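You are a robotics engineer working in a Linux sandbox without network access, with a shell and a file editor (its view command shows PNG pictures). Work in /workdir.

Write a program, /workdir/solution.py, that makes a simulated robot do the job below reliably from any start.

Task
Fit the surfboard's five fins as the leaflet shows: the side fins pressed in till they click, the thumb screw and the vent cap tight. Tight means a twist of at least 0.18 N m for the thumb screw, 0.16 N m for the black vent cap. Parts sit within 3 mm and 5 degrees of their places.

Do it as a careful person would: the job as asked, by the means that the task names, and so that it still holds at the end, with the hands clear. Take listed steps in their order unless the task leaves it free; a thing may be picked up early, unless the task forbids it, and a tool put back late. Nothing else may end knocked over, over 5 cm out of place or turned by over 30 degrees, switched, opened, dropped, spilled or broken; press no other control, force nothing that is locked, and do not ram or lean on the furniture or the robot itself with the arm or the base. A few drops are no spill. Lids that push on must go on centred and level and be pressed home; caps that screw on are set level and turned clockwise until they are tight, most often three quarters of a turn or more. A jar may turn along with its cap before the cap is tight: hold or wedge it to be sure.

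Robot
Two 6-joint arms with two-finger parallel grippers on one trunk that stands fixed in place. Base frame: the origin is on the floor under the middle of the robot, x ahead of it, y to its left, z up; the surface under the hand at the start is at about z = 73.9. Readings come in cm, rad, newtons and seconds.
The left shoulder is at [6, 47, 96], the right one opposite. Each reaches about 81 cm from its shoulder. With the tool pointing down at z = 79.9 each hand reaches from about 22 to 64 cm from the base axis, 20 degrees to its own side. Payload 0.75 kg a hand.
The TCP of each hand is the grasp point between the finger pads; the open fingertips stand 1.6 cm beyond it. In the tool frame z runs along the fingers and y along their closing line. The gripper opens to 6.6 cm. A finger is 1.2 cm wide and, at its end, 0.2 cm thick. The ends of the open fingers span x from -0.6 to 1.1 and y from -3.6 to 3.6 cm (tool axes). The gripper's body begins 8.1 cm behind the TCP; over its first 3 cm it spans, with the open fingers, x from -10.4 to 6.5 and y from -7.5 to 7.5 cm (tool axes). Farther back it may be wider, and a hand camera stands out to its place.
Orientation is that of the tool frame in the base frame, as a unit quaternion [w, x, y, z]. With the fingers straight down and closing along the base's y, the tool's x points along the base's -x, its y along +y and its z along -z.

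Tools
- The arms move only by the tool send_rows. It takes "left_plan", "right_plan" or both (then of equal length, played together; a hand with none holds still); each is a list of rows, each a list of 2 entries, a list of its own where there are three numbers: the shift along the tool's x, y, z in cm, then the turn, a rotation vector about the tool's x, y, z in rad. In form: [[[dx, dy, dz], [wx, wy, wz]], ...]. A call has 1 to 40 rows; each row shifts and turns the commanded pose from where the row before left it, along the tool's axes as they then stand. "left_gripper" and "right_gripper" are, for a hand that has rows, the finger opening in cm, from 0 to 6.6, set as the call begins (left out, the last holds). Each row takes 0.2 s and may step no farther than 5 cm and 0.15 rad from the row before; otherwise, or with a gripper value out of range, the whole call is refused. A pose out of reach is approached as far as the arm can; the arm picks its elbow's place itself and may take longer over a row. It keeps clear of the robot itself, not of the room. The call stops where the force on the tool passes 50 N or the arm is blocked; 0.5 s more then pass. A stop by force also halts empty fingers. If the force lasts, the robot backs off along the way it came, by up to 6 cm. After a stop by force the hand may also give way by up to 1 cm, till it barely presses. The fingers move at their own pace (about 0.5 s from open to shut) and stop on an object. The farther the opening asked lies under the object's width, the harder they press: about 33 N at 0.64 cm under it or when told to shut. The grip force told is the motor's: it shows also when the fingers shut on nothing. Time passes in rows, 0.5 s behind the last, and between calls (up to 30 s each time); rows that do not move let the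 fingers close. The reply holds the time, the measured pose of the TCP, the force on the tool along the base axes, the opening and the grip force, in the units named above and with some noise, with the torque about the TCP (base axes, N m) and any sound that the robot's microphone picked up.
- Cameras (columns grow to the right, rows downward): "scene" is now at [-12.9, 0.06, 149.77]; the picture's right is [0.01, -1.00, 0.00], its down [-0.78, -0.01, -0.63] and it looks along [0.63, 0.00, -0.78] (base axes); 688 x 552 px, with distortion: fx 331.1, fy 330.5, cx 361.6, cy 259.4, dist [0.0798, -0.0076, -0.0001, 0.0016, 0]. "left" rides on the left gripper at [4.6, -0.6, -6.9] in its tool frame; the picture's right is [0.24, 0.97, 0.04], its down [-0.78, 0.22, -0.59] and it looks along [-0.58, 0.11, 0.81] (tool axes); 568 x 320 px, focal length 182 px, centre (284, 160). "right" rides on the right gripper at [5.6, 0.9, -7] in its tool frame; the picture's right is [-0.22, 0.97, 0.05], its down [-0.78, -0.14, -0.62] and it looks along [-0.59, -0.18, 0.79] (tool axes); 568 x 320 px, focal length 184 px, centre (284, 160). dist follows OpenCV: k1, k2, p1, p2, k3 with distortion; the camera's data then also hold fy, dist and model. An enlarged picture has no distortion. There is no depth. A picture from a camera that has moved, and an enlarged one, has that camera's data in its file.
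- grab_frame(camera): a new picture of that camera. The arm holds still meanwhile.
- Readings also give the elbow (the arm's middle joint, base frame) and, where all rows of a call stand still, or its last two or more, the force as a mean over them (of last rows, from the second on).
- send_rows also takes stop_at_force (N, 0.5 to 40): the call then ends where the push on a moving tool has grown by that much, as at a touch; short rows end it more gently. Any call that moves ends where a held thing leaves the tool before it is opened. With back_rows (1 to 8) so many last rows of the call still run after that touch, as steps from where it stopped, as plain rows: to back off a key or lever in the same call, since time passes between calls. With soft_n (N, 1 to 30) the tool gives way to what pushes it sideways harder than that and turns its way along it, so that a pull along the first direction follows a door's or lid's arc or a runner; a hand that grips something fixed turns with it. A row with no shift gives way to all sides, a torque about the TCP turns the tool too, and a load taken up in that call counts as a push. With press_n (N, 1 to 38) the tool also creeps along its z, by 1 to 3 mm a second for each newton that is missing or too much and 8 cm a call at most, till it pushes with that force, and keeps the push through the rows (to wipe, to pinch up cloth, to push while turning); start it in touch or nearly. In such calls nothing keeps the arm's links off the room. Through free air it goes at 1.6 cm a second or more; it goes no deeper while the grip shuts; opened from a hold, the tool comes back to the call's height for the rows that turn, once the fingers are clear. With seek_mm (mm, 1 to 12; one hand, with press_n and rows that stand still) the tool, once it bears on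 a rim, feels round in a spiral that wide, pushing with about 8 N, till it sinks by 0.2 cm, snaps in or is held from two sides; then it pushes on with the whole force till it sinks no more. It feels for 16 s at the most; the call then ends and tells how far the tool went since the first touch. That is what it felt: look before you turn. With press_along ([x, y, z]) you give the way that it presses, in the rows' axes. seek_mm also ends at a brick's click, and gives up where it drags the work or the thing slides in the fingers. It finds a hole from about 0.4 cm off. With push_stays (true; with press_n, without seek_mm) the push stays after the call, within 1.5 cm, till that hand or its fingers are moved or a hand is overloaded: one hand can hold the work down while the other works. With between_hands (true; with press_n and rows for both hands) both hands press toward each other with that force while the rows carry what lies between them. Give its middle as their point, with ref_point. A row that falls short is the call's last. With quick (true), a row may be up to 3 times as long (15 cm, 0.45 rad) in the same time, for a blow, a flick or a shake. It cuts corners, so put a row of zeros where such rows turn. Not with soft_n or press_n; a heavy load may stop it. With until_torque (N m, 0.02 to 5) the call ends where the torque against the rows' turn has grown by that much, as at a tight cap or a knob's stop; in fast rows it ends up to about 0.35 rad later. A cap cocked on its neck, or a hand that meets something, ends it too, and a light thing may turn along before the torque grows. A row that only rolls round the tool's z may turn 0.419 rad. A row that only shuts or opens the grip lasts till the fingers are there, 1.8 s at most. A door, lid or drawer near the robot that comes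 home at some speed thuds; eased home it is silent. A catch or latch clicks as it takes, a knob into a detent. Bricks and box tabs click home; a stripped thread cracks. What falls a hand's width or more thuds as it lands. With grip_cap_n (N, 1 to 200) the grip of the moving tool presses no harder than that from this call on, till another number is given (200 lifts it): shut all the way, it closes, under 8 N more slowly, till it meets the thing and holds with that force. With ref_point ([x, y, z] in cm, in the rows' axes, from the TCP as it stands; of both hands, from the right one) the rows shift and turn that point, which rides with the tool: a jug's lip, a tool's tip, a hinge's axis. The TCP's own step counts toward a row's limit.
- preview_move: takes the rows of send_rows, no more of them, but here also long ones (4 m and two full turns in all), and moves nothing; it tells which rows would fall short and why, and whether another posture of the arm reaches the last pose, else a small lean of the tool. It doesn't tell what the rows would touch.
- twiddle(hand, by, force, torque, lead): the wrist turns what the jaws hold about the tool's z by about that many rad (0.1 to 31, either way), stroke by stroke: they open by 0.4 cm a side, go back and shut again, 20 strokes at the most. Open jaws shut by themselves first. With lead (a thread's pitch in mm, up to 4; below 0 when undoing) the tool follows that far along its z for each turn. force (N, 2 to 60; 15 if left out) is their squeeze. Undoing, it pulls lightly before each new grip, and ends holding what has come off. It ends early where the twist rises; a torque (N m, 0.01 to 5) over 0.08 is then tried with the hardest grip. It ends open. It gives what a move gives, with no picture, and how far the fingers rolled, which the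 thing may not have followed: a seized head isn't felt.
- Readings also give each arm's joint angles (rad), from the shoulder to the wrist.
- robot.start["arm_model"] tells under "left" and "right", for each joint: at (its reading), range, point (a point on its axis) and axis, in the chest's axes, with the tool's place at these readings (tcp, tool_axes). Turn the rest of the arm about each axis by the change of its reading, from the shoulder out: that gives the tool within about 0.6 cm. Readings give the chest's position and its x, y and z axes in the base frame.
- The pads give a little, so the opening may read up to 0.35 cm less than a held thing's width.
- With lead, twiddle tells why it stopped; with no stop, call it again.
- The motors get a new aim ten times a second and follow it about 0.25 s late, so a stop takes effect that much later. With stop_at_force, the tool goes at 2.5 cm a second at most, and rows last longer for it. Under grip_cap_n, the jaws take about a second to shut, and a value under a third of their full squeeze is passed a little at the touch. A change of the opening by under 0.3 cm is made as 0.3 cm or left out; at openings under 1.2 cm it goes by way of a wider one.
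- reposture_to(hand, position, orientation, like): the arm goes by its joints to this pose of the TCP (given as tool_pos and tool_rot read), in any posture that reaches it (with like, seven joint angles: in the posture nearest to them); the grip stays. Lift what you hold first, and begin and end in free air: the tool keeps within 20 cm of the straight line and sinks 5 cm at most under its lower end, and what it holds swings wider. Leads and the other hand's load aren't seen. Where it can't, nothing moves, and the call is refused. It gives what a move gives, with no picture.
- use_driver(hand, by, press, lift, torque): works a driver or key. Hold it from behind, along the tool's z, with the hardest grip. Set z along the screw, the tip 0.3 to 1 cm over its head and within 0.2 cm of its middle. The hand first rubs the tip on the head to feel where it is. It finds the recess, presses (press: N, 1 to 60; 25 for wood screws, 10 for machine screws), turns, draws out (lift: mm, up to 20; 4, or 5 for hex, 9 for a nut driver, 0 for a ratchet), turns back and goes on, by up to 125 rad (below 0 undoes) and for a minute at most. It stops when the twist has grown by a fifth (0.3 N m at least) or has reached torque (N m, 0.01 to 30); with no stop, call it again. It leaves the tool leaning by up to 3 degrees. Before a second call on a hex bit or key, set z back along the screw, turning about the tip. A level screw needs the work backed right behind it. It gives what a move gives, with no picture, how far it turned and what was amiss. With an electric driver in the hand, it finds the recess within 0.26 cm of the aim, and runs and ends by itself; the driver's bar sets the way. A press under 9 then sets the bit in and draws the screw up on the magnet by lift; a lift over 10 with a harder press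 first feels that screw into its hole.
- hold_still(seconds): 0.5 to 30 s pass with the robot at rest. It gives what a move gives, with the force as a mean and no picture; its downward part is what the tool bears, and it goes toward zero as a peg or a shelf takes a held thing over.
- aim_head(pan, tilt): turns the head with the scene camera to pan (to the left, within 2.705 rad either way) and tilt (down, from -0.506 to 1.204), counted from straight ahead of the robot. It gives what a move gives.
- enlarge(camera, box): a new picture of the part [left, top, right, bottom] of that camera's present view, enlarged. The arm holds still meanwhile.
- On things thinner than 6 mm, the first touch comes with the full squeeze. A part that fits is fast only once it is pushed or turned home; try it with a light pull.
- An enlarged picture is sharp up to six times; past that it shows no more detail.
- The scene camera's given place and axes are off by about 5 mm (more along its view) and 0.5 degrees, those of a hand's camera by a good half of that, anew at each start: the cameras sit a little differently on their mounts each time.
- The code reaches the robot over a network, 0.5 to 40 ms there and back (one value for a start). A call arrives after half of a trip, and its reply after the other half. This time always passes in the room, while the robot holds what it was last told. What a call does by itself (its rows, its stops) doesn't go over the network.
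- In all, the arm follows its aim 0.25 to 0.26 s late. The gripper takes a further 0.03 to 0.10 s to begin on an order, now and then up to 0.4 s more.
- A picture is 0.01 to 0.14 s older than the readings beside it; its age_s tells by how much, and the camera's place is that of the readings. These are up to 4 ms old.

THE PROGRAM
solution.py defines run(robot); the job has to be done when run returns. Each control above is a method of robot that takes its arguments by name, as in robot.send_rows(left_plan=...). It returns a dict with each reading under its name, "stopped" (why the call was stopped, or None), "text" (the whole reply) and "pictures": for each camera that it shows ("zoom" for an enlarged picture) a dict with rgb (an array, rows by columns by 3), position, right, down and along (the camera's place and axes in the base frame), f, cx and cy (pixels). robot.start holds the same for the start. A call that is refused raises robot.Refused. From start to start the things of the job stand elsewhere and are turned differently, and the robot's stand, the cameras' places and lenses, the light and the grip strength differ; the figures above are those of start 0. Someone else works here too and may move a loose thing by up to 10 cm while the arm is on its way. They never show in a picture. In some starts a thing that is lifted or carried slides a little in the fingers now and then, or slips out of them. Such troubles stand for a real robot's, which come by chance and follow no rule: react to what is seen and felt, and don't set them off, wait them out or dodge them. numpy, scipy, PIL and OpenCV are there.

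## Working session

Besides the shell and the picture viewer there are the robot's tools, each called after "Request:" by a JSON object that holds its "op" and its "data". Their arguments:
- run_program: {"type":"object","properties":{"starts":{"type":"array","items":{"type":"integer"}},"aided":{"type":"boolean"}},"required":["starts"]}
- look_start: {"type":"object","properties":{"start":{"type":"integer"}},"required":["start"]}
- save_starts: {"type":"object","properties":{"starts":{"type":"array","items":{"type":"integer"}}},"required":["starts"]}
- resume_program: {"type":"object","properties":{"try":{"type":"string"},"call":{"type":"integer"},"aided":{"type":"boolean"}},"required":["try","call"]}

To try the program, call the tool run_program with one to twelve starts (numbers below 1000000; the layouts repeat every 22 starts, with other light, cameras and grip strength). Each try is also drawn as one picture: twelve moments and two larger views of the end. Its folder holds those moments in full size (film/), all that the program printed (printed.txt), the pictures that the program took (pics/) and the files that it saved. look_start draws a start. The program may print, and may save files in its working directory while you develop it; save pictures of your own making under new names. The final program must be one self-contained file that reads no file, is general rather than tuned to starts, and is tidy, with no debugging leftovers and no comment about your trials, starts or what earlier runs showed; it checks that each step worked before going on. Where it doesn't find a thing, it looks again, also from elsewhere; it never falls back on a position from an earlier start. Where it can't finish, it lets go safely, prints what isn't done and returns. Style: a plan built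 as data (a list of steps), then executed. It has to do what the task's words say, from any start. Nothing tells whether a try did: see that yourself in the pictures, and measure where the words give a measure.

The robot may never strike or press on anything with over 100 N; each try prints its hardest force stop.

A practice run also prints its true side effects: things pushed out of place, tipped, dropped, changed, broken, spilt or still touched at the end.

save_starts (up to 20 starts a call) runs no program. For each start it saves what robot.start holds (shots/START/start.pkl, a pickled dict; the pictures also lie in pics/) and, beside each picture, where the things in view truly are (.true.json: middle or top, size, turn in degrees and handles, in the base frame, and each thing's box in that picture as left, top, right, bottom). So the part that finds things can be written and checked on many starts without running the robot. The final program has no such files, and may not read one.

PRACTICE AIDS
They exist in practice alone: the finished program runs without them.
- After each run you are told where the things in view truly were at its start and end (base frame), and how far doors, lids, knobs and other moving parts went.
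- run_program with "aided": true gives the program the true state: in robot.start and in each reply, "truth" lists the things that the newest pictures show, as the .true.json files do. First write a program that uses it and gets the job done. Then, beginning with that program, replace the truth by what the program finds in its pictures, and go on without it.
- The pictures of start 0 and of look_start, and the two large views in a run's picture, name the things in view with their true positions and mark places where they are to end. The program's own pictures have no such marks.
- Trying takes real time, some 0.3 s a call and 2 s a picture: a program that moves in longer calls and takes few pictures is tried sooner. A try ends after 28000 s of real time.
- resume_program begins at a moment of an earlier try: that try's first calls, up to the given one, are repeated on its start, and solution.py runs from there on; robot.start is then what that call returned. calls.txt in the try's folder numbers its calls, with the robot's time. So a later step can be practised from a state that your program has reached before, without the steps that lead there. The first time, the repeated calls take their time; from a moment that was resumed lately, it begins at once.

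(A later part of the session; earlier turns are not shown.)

```bash
cd /workdir && tail -n +5 runs/012_start15/out.txt | cut -c1-360
```

```text
#96 f 1.50 [ 0.03 -0.05 -1.03][-0.2 0. -0. ] F [3 0 0]
centre tilt 0.00 local [0.02 0.02 0.09][0.2 0.2 0. ] inhand [ 0.08 0.02 -0.13][0.1 0.3 0.1]
#97 f 2 [ 0.02 -0.04 -1.53][0.1 0. 0.1] F [1 0 4]
#98 f 2 [ 0.12 0.08 -1.54][ 0.1 -0.2 0.2] F [-8 4 6]
#99 f 3 [ 0.15 0.13 -1.55][ 0.4 -0.5 0.3] F [-2 1 9]
#100 f 6 [ 0.13 0.08 -1.55][ 0. -0.3 0.3] F [-3 2 6]
final [ 0.03 0. -0.1 ][-1.6 0.2 -0.6] {'scene': np.float64(0.9056603773584906)}
#137 f 1.50 [-0.13 0.04 -0.08][0.3 0.2 0.1] F [ 5 6 -1]
#138 f 1.50 [ 0.03 -0.11 -0.05][-0.1 -0.3 -0. ] F [-7 -8 3]
#139 f 1.50 [ 0.08 -0.15 -0.16][-0. -0.5 -0.4] F [5 5 6]
#140 f 1.50 [ 0.03 -0.12 -0.13][ 0. -0.3 -0.3] F [-6 -7 2]
#141 f 1.50 [ 0.07 -0.12 -0.17][-0.1 -0.4 -0.2] F [4 3 5]
grip [-0.64 0. -0.3 ][180. 40. 180.] stand [ 7.56 -7.56 2.12][179.8 -0.3 -0.2]
inhand [-0.04 0.1 1.24][ 72.7 0.6 179.9]
#185 f 1.50 [ 0.03 -0.06 -0.39][-0.3 0.2 -0. ] F [-1 0 14]
#186 f 1.50 [ 0.04 -0.05 -0.37][-0.3 0.2 -0.1] F [-4 2 8]
#187 f 1.50 [0.1 0. ] [-0.03 -0.09 -0.38][-0.3 0.3 -0.2] F [-4 1 6]
#188 f 1.50 [0.05 0.09] [-0.05 -0.09 -0.38][-0.2 0.3 -0.1] F [-3 2 5]
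#189 f 1.50 [-0.06 0.1 ] [-0.06 -0.12 -0.39][-0. 0.5 0.2] F [ 1 0 11]
#190 f 1.50 [-0.13 0. ] [-0.08 -0.11 -0.38][-0. 0.5 0.2] F [ 5 -1 11]
#191 f 1.50 [-0.07 -0.12] [-0.07 -0.12 -0.38][-0.1 0.5 0.3] F [ 2 0 11]
#192 f 1.50 [ 0.07 -0.13] [-0.09 -0.11 -0.38][-0.3 0.4 0.1] F [-4 2 8]
#193 f 1.50 [ 0.15 -0. ] [-0.1 -0.12 -0.37][-0.3 0.4 -0.2] F [-7 3 7]
#194 f 1.50 [0.08 0.14] [-0.12 -0.14 -0.38][-0.2 0.6 -0.1] F [ 0 0 12]
#195 f 1.50 [-0.09 0.15] [-0.12 -0.15 -0.36][-0.3 0.8 0.1] F [ 5 -2 11]
#196 f 1.50 [-0.18 0. ] [-0.12 -0.12 -0.37][-0.6 0.6 0.2] F [ 5 -1 11]
#197 f 1.50 [-0.1 -0.17] [-0.12 -0.11 -0.38][-0.6 0.7 -0. ] F [-2 2 9]
#198 f 1.50 [ 0.1 -0.17] [-0.14 -0.13 -0.37][-0.3 0.6 -0.1] F [-6 3 7]
#199 f 1.50 [-0.14 -0.13 -0.37][-0.3 0.6 -0.1] F [-1 0 7]
inhand [-0.15 -0.01 1.25][ 72.7 0.4 -179.9] [-0.09 0.08 0.05][-0. -0. -0.]
#200 f 2 [-0.15 -0.12 -0.38][-0.3 0.7 -0. ] F [ 0 0 11]
#201 f 2 [-0.15 -0.13 -0.36][-0.3 0.6 0.1] F [-4 2 5]
#202 f 4 [-0.16 -0.14 -0.38][-0.3 0.7 0.1] F [ 1 0 12]
#203 f 4 [-0.16 -0.15 -0.36][-0.3 0.7 0.1] F [ 1 0 12]
[([55.4, 27.2, 84.8], 148.0, 1, [83.2, 86.3]), ([46.9, 10.5, 84.0], -3.0, 0, [82.8, 85.2])]
#204 twiddle ['fingers rolled: 8.57', 'strokes: 8']
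0.50 [ 0.4 0.7 1.17 -0.03 1.24 -2.5 ] 5.61
[([55.5, 27.4, 83.8], 20.0, 0, [82.3, 85.4])]
#206 twiddle ['fingers rolled: 3.316', 'strokes: 3', 'stopped: the grip shut on nothing']
0.23 [ 0.39 0.7 1.15 -0.02 1.25 -0.69] 0.00
[([55.5, 27.4, 83.8], -169.0, 0, [82.2, 85.3])]
inhand [ 0.05 -0.09 1.05][112.6 0.3 179.5]
#249 f 1.50 [-0.02 0.03 -0.47][ 0.1 -0.2 -0. ] F [0 0 2]
inhand [0.01 0.04 1.07][112.5 0.4 179.4] [-0.05 -0.12 0.05][-0. 0. -0.1]
#250 f 2 [-0.02 0. -0.67][-0. -0.2 -0.2] F [ 0 -1 7]
#251 f 2 [-0.02 -0.01 -0.67][-0.2 -0.1 -0.2] F [ 0 0 13]
#252 f 4 [-0.02 -0.02 -0.68][-0.2 -0.1 -0. ] F [-2 0 15]
#253 f 4 [-0.02 -0.02 -0.68][-0.2 -0.1 -0. ] F [-2 -1 15]
[([56.1, 40.4, 83.5], 45.0, 0, [82.3, 84.8])]
#254 twiddle ['fingers rolled: 9.599', 'strokes: 9']
0.07 [ 0.14 0.62 1.33 -0.01 1.16 -2.58] 3.99
[([56.1, 40.4, 83.3], -140.0, 0, [82.0, 84.6])]
#256 twiddle ['fingers rolled: 3.142', 'strokes: 2', 'stopped: the grip shut on nothing']
-0.12 [ 0.14 0.62 1.32 -0.02 1.16 0.56] 2.44
[([56.1, 40.4, 83.2], 39.0, 0, [82.0, 84.5])]
#296 f 1.50 [-0.02 -0.09 0.08][-0.2 0.1 -0.2] F [-2 -1 1]
#297 f 1.50 [ 0.03 -0.09 -0.06][-0.1 -0. -0.2] F [-4 -2 8]
#298 f 1.50 [ 0.17 -0.02 -0.07][-0.1 -0.4 0.2] F [-5 -4 10]
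#299 f 1.50 [ 0.2 0.01 -0.07][-0.1 -0.5 -0.1] F [-1 -1 7]
#300 f 1.50 [ 0.21 0.02 -0.06][-0.1 -0.5 -0.1] F [-2 -2 7]
#364 f 1.50 [-0.08 -0.3 3.56][-0.2 0. -0.1] F [ 3 0 -1]
#365 f 1.50 [-0.21 -0.45 4.12][-0.7 0.3 -0. ] F [-1 -1 1]
#366 f 1.50 [0.1 0. ] [-0.24 -0.88 3.17][-2.4 0.5 0.1] F [ 4 -1 -2]
#367 f 1.50 [0.05 0.09] [-0.25 -0.66 3.05][-1.6 0.3 0. ] F [ 8 -1 -2]
#368 f 1.50 [-0.06 0.1 ] [-0.22 -0.31 4.43][-0.1 0.2 -0.1] F [-3 0 -1]
#369 f 1.50 [-0.13 0. ] [-0.2 -0.95 3.44][-2.4 0.4 0.2] F [ 4 -1 -1]
#370 f 1.50 [-0.07 -0.12] [ 0.01 -0.68 4.15][-1.2 0.3 -0.2] F [-4 1 0]
#371 f 1.50 [ 0.07 -0.13] [-0.03 -0.8 4.11][-1.5 0.3 -0.3] F [ 3 -1 -2]
#372 f 1.50 [ 0.15 -0. ] [-0.12 -0.89 3.1 ][-2.3 0.3 0.1] F [ 7 -2 -2]
#373 f 1.50 [0.08 0.14] [-0.26 -0.59 3.34][-1.3 0.2 0.1] F [ 4 0 -1]
#374 f 1.50 [-0.09 0.15] [-0.34 -0.77 2.76][-1.8 0.5 -0.1] F [-1 1 -1]
#375 f 1.50 [-0.18 0. ] [-0.1 0.1 3.7][0.9 0.1 0.1] F [-4 1 -1]
#376 f 1.50 [-0.1 -0.17] [-0.05 -0.88 2.72][-2.1 0.4 -0. ] F [ 5 0 -2]
#377 f 1.50 [ 0.1 -0.17] [ 0.02 -0.7 2.71][-1.7 0.4 0.2] F [ 5 0 -1]
#378 f 1.50 [-0.07 -0.4 3.95][-0.4 0.2 -0.2] F [-4 0 1]
#379 f 0 [-0.19 -0.76 4.26][-1.4 0.5 -0.3] F [2 0 1]
#390 f 1.50 [-0.18 -0.77 3.35][-1.6 0.4 0.2] F [ 6 -1 -2]
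#391 f 1.50 [-0.18 -0.77 3.35][-1.6 0.4 0.2] F [ 5 -1 -2]
#392 f 1.50 [0.15 0. ] [-0.19 -0.75 3.48][-1.6 0.3 0.2] F [-1 0 -3]
#393 f 1.50 [0.08 0.14] [-0.19 -0.76 3.48][-1.6 0.3 0.1] F [ 1 0 -2]
#394 f 1.50 [-0.09 0.15] [-0.17 -0.93 2.98][-2. 0.4 -0.1] F [ 6 -1 -2]
#395 f 1.50 [-0.19 0. ] [-0.13 -0.73 3.16][-1.4 0.2 -0. ] F [ 0 0 -2]
#396 f 1.50 [-0.1 -0.18] [-0. -0.76 3.16][-1.5 0.1 0.1] F [ 5 -1 -2]
#397 f 1.50 [ 0.11 -0.19] [ 0. -0.79 3.11][-1.6 0.1 0.1] F [ 6 -1 -2]
#398 f 1.50 [ 0.23 -0. ] [-0.07 -0.72 3.51][-1.1 0.2 -0.2] F [-2 0 -2]
#399 f 1.50 [0.12 0.21] [-0.18 -0.95 3.05][-2.1 0.2 0.1] F [ 7 -1 -2]
#400 f 1.50 [-0.13 0.22] [-0.24 -0.94 2.81][-1.9 0.3 -0. ] F [-1 0 -2]
#401 f 1.50 [-0.27 0. ] [-0.15 -0.83 3.03][-1.7 0.2 0.1] F [ 4 -1 -1]
#402 f 1.50 [-0.14 -0.25] [ 0.17 -0.84 3.28][-1.5 0.2 0.1] F [-2 0 -3]
#403 f 1.50 [ 0.15 -0.26] [ 0.21 -0.94 3. ][-1.7 0.2 -0.1] F [ 6 -2 -1]
#404 f 1.50 [-0.06 -0.79 3.35][-1.3 0.2 -0. ] F [-2 0 -2]
#405 f 0 [-0.11 -0.68 4.42][-0.9 0.3 -0. ] F [-4 0 1]
#416 f 1.50 [-0.33 -1.34 4.18][-2.6 0.8 0. ] F [-2 1 -1]
#417 f 1.50 [-0.24 -1.13 4.61][-1.7 0.7 -0.1] F [-2 0 0]
#418 f 1.50 [0.15 0. ] [-0.32 -1.12 4.6 ][-1.7 0.6 -0.2] F [ 0 0 -1]
#419 f 1.50 [0.08 0.14] [-0.34 -1.11 4.6 ][-1.7 0.6 -0.2] F [-1 0 0]
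#420 f 1.50 [-0.09 0.15] [-0.46 -1.41 2.93][-3.4 0.6 0.3] F [ 6 -1 -2]
#421 f 1.50 [-0.19 0. ] [-0.15 -0.51 4.96][ 0.2 0.1 -0. ] F [0 1 0]
#422 f 1.50 [-0.1 -0.18] [-0.11 -1.25 4.32][-2.4 0.4 0.2] F [ 2 -1 -1]
#423 f 1.50 [ 0.11 -0.19] [-0.06 -1.16 4.54][-2. 0.4 0.1] F [-1 0 0]
#424 f 1.50 [ 0.23 -0. ] [-0.19 -1.27 3.67][-2.6 0.4 0. ] F [ 4 -1 -1]
#425 f 1.50 [0.12 0.21] [-0.45 -0.59 5.05][-0.3 0.3 0.2] F [-2 1 1]
#426 f 1.50 [-0.13 0.22] [-0.42 -1.22 4.44][-2.1 0.5 -0.2] F [ 1 -1 0]
#427 f 1.50 [-0.27 0. ] [-0.08 -1.14 4.63][-1.7 0.4 -0.1] F [ 0 -1 -1]
#428 f 1.50 [-0.14 -0.25] [-0.09 -1.31 3.12][-3. 0.6 0.1] F [ 0 0 -3]
#429 f 1.50 [ 0.15 -0.26] [-0.06 -1.04 3.02][-2.2 0.6 0.1] F [ 1 1 -4]
#430 f 1.50 [-0.12 -0.92 3.22][-1.8 0.5 0.1] F [ 1 0 -3]
#431 f 0 [-0.12 -0.95 3.85][-1.6 0.4 -0. ] F [ 1 1 -2]
#442 f 1.50 [ 0.04 -0.24 8.51][ 1.4 -0.3 1.9] F [0 0 1]
#443 f 1.50 [-0.08 -0.49 8.04][ 0.2 -0.1 2. ] F [-6 1 -4]
#444 f 1.50 [0.23 0. ] [ 0.01 -0.37 8.52][ 1.1 -0.3 1.9] F [ 5 -1 2]
#445 f 1.50 [0.12 0.21] [-0.19 -0.37 8.17][ 0.6 -0.1 2. ] F [-5 0 -3]
#446 f 1.50 [-0.13 0.23] [-0.26 -0.4 8.5 ][ 0.9 -0.1 1.9] F [3 0 1]
#447 f 1.50 [-0.29 0. ] [-0.22 -0.45 8.5 ][ 0.5 -0.1 2.1] F [3 0 0]
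#448 f 1.50 [-0.15 -0.27] [ 0.07 -0.56 8.5 ][ 0.5 -0.1 1.9] F [3 0 0]
#449 f 1.50 [ 0.16 -0.28] [ 0.07 -0.56 8.5 ][ 0.5 -0.1 1.9] F [2 0 0]
#450 f 1.50 [ 0.35 -0. ] [-0.1 -0.48 8.52][ 0.5 -0.2 2.1] F [ 3 -1 -1]
#451 f 1.50 [0.18 0.32] [-0.45 -0.39 8.45][ 0.6 -0.1 2.1] F [-1 0 -1]
#452 f 1.50 [-0.19 0.34] [-0.45 -0.39 8.45][ 0.6 -0.1 2.1] F [ 0 1 -1]
#453 f 1.50 [-0.41 0. ] [-0.14 -0.51 8.4 ][ 0.4 -0.1 2. ] F [0 0 0]
#454 f 1.50 [-0.21 -0.37] [ 0.31 -0.53 8.44][ 0.6 -0.2 1.9] F [ 1 0 -1]
#455 f 1.50 [ 0.22 -0.39] [ 0.29 -0.53 8.24][ 0.4 -0.2 1.9] F [-4 1 -3]
#456 f 1.50 [-0. -0.45 7.63][ 0. -0.1 2. ] F [-6 2 -4]
#457 f 0 [ 0.07 -0.26 9.28][ 1.8 -0.5 1.9] F [ 5 -1 2]
Traceback (most recent call last): File "solution.py", line 1315, in run try: _run(SPY) ~~~~^^^^^ File "solution.py", line 1265, in run for box in ('far rear','near rear','far front','near front'): fit(r,w,box) ~~~^^^^^^^^^ File "solution.py", line 1221, in fit mouth,tilt=w.set_in(fin,box); dbg(box,'tilt',np.degrees(tilt),'local',g6(a.local),'inhand',g6(gap(
cpu 24.60
```

```bash
cd /workdir && ls && wc -l src/* dev/*.py && cat src/10_geom.py src/20_arm.py
```

```text
dev
pics
runs
shots
solution.py
src
start0
survey
    69 src/10_geom.py
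   255 src/20_arm.py
   154 src/30_picture.py
    44 src/35_board.py
   170 src/37_shapes.py
   179 src/40_rig.py
    74 src/45_part.py
   122 src/50_fins.py
   146 src/60_knobs.py
    20 dev/base.py
    26 dev/board1.py
    13 dev/cal1.py
    24 dev/cal2.py
    61 dev/dbg.py
    26 dev/e1.py
    25 dev/e2.py
    52 dev/e3.py
    22 dev/f1.py
    13 dev/f2.py
    21 dev/f3.py
    14 dev/f4.py
    14 dev/f5.py
    16 dev/fr1.py
    14 dev/g1.py
    15 dev/k1.py
    20 dev/kin0.py
    29 dev/ld.py
  1213 dev/lib.py
    12 dev/mont.py
    14 dev/overview.py
    32 dev/sf.py
    22 dev/show.py
    12 dev/t.py
    10 dev/t2.py
    12 dev/t3.py
    21 dev/t4.py
    60 dev/vis0.py
    47 dev/x_lib.py
  3093 total
import itertools

import cv2
import numpy as np
from scipy.optimize import least_squares
from scipy.spatial import KDTree
from scipy.spatial.transform import Rotation

inv, norm, rad = np.linalg.inv, np.linalg.norm, np.radians
X, Y, Z = np.eye(3)


class Trouble(Exception):
    """A step did not work."""


# ---------------------------------------------------------------- geometry

def turn(vector):
    return Rotation.from_rotvec(vector).as_matrix()


def frame(axes=np.eye(3), place=(0, 0, 0)):
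    pose = np.eye(4)
    pose[:3, :3], pose[:3, 3] = axes, place
    return pose


def carry(pose, points):
    return np.asarray(points, float) @ pose[:3, :3].T + pose[:3, 3]


def shifted(pose, by):
    return frame(pose[:3, :3], pose[:3, 3] + by)


def nudged(pose, by):
    """The pose shifted by by[:3] and turned about its own origin by by[3:]."""
    return frame(turn(by[3:]) @ pose[:3, :3], pose[:3, 3] + by[:3])


def gap(start, goal):
    """The nudge that takes start to goal."""
    spin = Rotation.from_matrix(goal[:3, :3] @ start[:3, :3].T).as_rotvec()
    return np.r_[goal[:3, 3] - start[:3, 3], spin]


def unit(vectors):
    return vectors / (norm(vectors, axis=-1, keepdims=True) + 1e-12)


def upright(place, yaw):
    return frame(turn(Z * yaw), place)


def yaw_of(pose):
    return np.arctan2(pose[1, 0], pose[0, 0])


def tilt_of(pose):
    return np.arccos(np.clip(pose[2, 2], -1, 1))


def hand_pose(place, yaw=0, lean=0, side=0):
    """Fingers down with the tool's x along yaw, then leant toward its x and y (degrees)."""
    down = np.diag([1., -1, -1])
    return frame(turn(Z * rad(yaw)) @ down @ turn(Y * rad(lean)) @ turn(-X * rad(side)), place)


# ---------------------------------------------------------------- the arms

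def about(axis, angle):
    c, s = np.cos(angle), np.sin(angle)
    i, j = (axis + 1) % 3, (axis + 2) % 3
    axes = np.eye(3)
    axes[i, i], axes[i, j], axes[j, i], axes[j, j] = c, -s, s, c
    return axes


def gripper_pieces(opening, count=3):
    """Points that fill the fingers, rail, body, camera mount and camera, in the tool frame."""
    # Each piece is lofted between two sections: x from, x to, y from, y to, z.
    half = opening / 2
    finger = np.array([(-.25, .9, half - .03, half + .2, 1.7), (-2.8, 2.5, half + .5, half + 2.8, -4.6),
                       (-2.2, 2.6, half + .5, half + 2.8, -7.3)])
    lofts = [finger[k:k + 2] * (1, 1, sign, sign, 1) for k in (0, 1) for sign in (1, -1)]
    lofts += [[(-2, 2, -7.5, 7.5, -7.3), (-2.5, 2.5, -7.5, 7.5, -10.3)], [(-4, 3, -3, 3, -8.3), (-3.3, 3.3, -3.3, 3.3, -20)],
              [(-10.4, -9, -2.2, 2.2, -9), (-11.4, -4, -2.2, 2.2, -12.5)], [(4.5, 6.5, -2, 2, -6.8), (2, 6.5, -2, 2, -9.4)]]
    shares = np.linspace(0, 1, count)
    return [np.array([(x0 + (x1 - x0) * u, y0 + (y1 - y0) * v, z) for x0, x1, y0, y1, z in np.linspace(*loft, count)
                      for u in shares for v in shares]) for loft in lofts]


class Arm:
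    """Kinematics, calibration and motion of one arm. Poses are true ones unless called read."""

    JOINTS = [0, 1, 3, 4, 5, 6]
    PLAY = np.array([3, 13, 9, 4.5, 4, 3]) * 1e-3     # a command leads its joint by this
    END_MARGIN = np.array([.1, .075, .24, .12, .1, .12])
    STIFFNESS = np.array([230, 250, 230, 80, 100, 20])  # N m for each rad
    STILL = [[0, 0, 0], [0, 0, 0]]

    def __init__(self, link, side):
        self.link, self.side = link, side
        model = link.robot.start["arm_model"][side]
        chest = np.array(link.robot.start["chest position"])
        points = np.array(model["point"])[self.JOINTS] + chest
        upper = points[2] - points[1]
        self.shoulder, self.sign = points[1], np.sign(model["axis"][0][2])
        self.upper, self.fore = norm(upper), norm(points[4] - points[2])
        self.hand = norm(model["tcp"] + chest - points[4])
        outward = about(2, self.sign * model["at"][0]) @ X
        self.crook = np.arctan2(upper @ outward, upper[2]) - model["at"][1]
        low, high = np.array(model["range"])[self.JOINTS].T
        self.low, self.high = low + self.END_MARGIN, high - self.END_MARGIN
        self.offset, self.flex = np.zeros(6), np.zeros(6)
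        self.eye = inv(self.read_pose()) @ Picture(side, link.robot.start["pictures"][side]).pose
        self.local = np.zeros(6)        # what the last look near here found amiss
        self.lead = np.zeros(6)         # commanded minus read joint angles
        self.load = np.zeros(6)         # the part of that which presses on something
        self.play = self.PLAY           # as learnt so far
        self.slid = np.zeros(6)         # the way in which each joint last moved slowly

    def reading(self, name):
        return self.link.state[f"{self.side}_{name}"]

    def read_pose(self):
        w, x, y, z = self.reading("tool_rot")
        return frame(Rotation.from_quat([x, y, z, w]).as_matrix(), self.reading("tool_pos"))

    def joints(self):
        pose = self.read_pose()
        angles = np.array(self.reading("joint angles"))[self.JOINTS]
        weights = np.repeat([1 / .02, 1 / .0006], 3)
        slope = self.jacobian(angles) * weights[:, None]
        miss = gap(self.forward(angles), pose) * weights
        return angles + np.linalg.solve(slope.T @ slope + np.eye(6) / .001 ** 2, slope.T @ miss)

    def chain(self, q):
        """The tool's pose, and a point and the direction of each joint's axis."""
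        waist = about(2, self.sign * q[0])
        fore = waist @ about(1, q[1] + q[2])
        rolled = fore @ about(2, self.sign * q[3])
        hand = rolled @ about(1, q[4]) @ about(2, self.sign * q[5])
        elbow = self.shoulder + waist @ about(1, q[1] + self.crook) @ Z * self.upper
        wrist = elbow + fore[:, 2] * self.fore
        points = np.array([self.shoulder, self.shoulder, elbow, wrist, wrist, wrist])
        axes = np.array([self.sign * Z, waist[:, 1], waist[:, 1], self.sign * fore[:, 2],
                         rolled[:, 1], self.sign * hand[:, 2]])
        return frame(hand, wrist + hand[:, 2] * self.hand), points, axes

    def forward(self, q):
        return self.chain(q)[0]

    def jacobian(self, q):
        tool, points, axes = self.chain(q)
        return np.r_[np.cross(axes, tool[:3, 3] - points).T, axes.T]

    def weight_torques(self, q):
        """Rough torques (N m) that the links' weight puts on the joints."""
        tool, points, axes = self.chain(q)
        shoulder, elbow, wrist = points[1:4]
        middles = np.array([.3 * shoulder + .7 * elbow, .37 * elbow + .63 * wrist,
                            .48 * wrist + .52 * tool[:3, 3] - tool[:3, 0]])
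        borne = np.array([[1, 1, 1]] * 2 + [[0, 1, 1]] + [[0, 0, 1]] * 3) * [.8, .73, .72]
        moments = borne @ middles - borne.sum(1)[:, None] * points
        return .0981 * (moments[:, 0] * axes[:, 1] - moments[:, 1] * axes[:, 0])

    def inverse(self, pose):
        """Joint angles for a pose, elbow up; a pose beyond reach gives the stretched arm."""
        wrist = pose[:3, 3] - pose[:3, 2] * self.hand - self.shoulder
        heading = np.arctan2(wrist[1], wrist[0])
        cosine = (wrist @ wrist - self.upper ** 2 - self.fore ** 2) / (2 * self.upper * self.fore)
        bend = np.arccos(np.clip(cosine, -1, 1))
        slope = np.arctan2(norm(wrist[:2]), wrist[2]) - np.arctan2(
            self.fore * np.sin(bend), self.upper + self.fore * np.cos(bend))
        rest = (about(2, heading) @ about(1, slope + bend)).T @ pose[:3, :3]
        return np.array([self.sign * heading, slope - self.crook, bend + self.crook,
                         self.sign * np.arctan2(rest[1, 2], rest[0, 2]),
                         np.arccos(np.clip(rest[2, 2], -1, 1)),
                         self.sign * np.arctan2(rest[2, 1], -rest[2, 0])])

    def hidden(self, q):
        """By how much the joints truly stand beyond their readings."""
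        return self.offset + self.flex * self.weight_torques(q)

    def pose(self):
        q = self.joints()
        return nudged(self.forward(q + self.hidden(q)), self.local)

    def joints_for(self, pose):
        q = self.inverse(nudged(pose, -self.local))
        return q - self.hidden(q)

    def leeway(self, *poses):
        """The least angle left to the end of any joint at these poses; below 0 is out of reach."""
        q = np.array([self.joints_for(pose) for pose in poses])
        return min((q - self.low).min(), (self.high - q).min(), q[:, 4].min() - .15)

    def path_to(self, goal, step):
        """Joint angles row by row: along a straight line if the arm can follow one."""
        start = self.pose()
        way = gap(start, goal)
        first, last = self.joints(), np.clip(self.joints_for(goal), self.low, self.high)
        length = max(norm(way[:3]), 28 * norm(way[3:]), 14 * abs(last - first).max()) / step
        rows = np.arange(1, np.ceil(length + 2 * min(1, length / 3)) + 1)
        pace = np.minimum(np.minimum(rows, rows[::-1]), 3)
        shares = np.cumsum(pace) / pace.sum()
        poses = [nudged(start, way * share) for share in shares]
        path = np.array([self.joints_for(pose) for pose in poses])
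        beyond = abs(path - np.clip(path, self.low, self.high)).max()
        if length * step > 6 and (beyond > 0 or abs(np.diff(np.r_[[first], path], axis=0)).max() > .35):
            return first + np.outer(shares, last - first)
        return np.clip(path, self.low, self.high)

    def drive(self, commands, grip=None, **options):
        """Send rows that take the commanded joint angles through commands; tell whether all ran."""
        commands = [self.joints() + self.lead, *np.clip(commands, self.low - .01, self.high + .01)]
        rows = []
        for before, after in itertools.pairwise(map(self.forward, commands)):
            way = gap(before, after)
            count = int(max(norm(way[:3]) / 4.8, norm(way[3:]) / .145)) + 1
            for k in range(count):
                axes = nudged(before, way * k / count)[:3, :3]
                rows.append((way.reshape(2, 3) @ axes / count).tolist())
        if grip is not None:
            options[f"{self.side}_gripper"] = float(grip)
        for k in range(0, len(rows), 40):
            reply = self.link.act("send_rows", **{f"{self.side}_plan": rows[k:k + 40]}, **options)
            if reply["stopped"] or "out of reach" in reply["text"]:
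                self.lead = np.zeros(6)
                return False
        self.lead = commands[-1] - self.joints()
        return True

    def follow(self, path, grip=None, load=None):
        """Take the read joint angles through path, leading each joint by what its friction needs.

        load is a further lead that makes the tool press. In free air a joint that has moved
        slowly is taken to lead by just its play, and one that has turned back tells that play."""
        first, free = self.joints(), load is None and not self.load.any()
        lead = self.lead if free else np.clip(self.lead - self.load, -self.play, self.play)
        path = [*path, *[path[-1]] * (0 if free else 3 - len(path))]
        loads = np.linspace(self.load, np.zeros(6) if load is None else load, 4)
        commands, ways = [], np.zeros(6)
        for k, (before, q) in enumerate(itertools.pairwise([first, *path])):
            way = np.sign(q - before) * (abs(q - before) * len(path) > .0008)
            lead = np.where(way, way * np.clip(way * lead, self.play, 1.5 * self.play), lead)
            ways = np.where(way, way, ways)
            commands.append(q + lead + loads[min(k + 1, 3)])
        done = self.drive(commands, grip)
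        self.load = loads[-1] * done
        moved = self.joints() - first
        slid = ways * (done & free & (ways * moved > .001) & (abs(moved).max() < .04 * len(path)))
        learnt = self.play + .15 * (slid * self.slid < 0) * (slid * self.lead - self.play)
        self.play = np.clip(learnt, self.PLAY / 3, self.PLAY * 3)
        self.slid = np.where(abs(moved) > .001, slid, self.slid)
        self.lead = np.where(slid, (self.lead + slid * self.play) / 2, self.lead)
        if free and abs(moved).max() > .1:
            self.lead = np.clip(self.lead, -self.play, self.play)
        return done

    def move(self, goal, step=3., grip=None, within=None):
        """Move through free air; with within (cm), correct till the tool is that close."""
        done = self.follow(self.path_to(goal, step), grip)
        for _ in range(5 if within else 0):
            miss = gap(self.pose(), goal)
            if max(norm(miss[:3]), 6 * norm(miss[3:])) < within:
                break
            done = self.move(goal, .5)
        return done

    def reachable(self, pose, leeway=.1):
        """The pose, drawn toward the shoulder as far as is needed to reach it."""
        inward = unit((self.shoulder - pose[:3, 3] + self.hand * pose[:3, 2]) * [1, 1, 0])
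        nearer = (shifted(pose, inward * by) for by in np.arange(0, 25, .5))
        return next((each for each in nearer if self.leeway(each) > leeway), pose)

    def travel(self, goal, over, grip=None, step=3.):
        """Go to goal by way of that height."""
        for pose in (self.pose(), goal):
            if pose[2, 3] < over - 1:
                self.move(self.reachable(shifted(pose, Z * (over - pose[2, 3])), .03), step)
        self.local = np.zeros(6)
        return self.move(goal, min(step, 2.), grip)

    def bear(self, goals, force, point):
        """Move through the poses while bearing down with that force at the point."""
        q = self.joints()
        q += self.hidden(q)
        wrench = np.r_[-Z, np.cross(point - self.forward(q)[:3, 3], -Z)] * force / 100
        path = np.clip([self.joints_for(goal) for goal in goals], self.low, self.high)
        return self.follow(path, load=self.jacobian(q).T @ wrench / self.STIFFNESS)

    def relax(self):
        """Stop pressing."""
        self.drive(np.linspace(self.joints() + self.lead, self.joints(), 4)[1:])
        self.load = np.zeros(6)

    def grip(self, width):
        """Set the opening and tell what it comes to."""
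        self.link.act("send_rows", **{f"{self.side}_plan": [self.STILL] * 4,
                                      f"{self.side}_gripper": float(width)})
        return self.reading("width")


class Link:
    """The robot, its newest readings and the sounds it has heard."""

    def __init__(self, robot):
        self.robot, self.state, self.heard = robot, dict(robot.start), []

    def act(self, control, **arguments):
        reply = getattr(self.robot, control)(**arguments)
        self.state.update(reply)
        self.heard += [word for word in ("click", "snap", "thud", "crack") if word in reply["text"]]
        return reply

    def picture(self, camera, box=None):
        if box is None:
            return Picture(camera, self.robot.grab_frame(camera=camera)["pictures"][camera])
        return Picture(camera, self.robot.enlarge(camera=camera, box=box)["pictures"]["zoom"])
```

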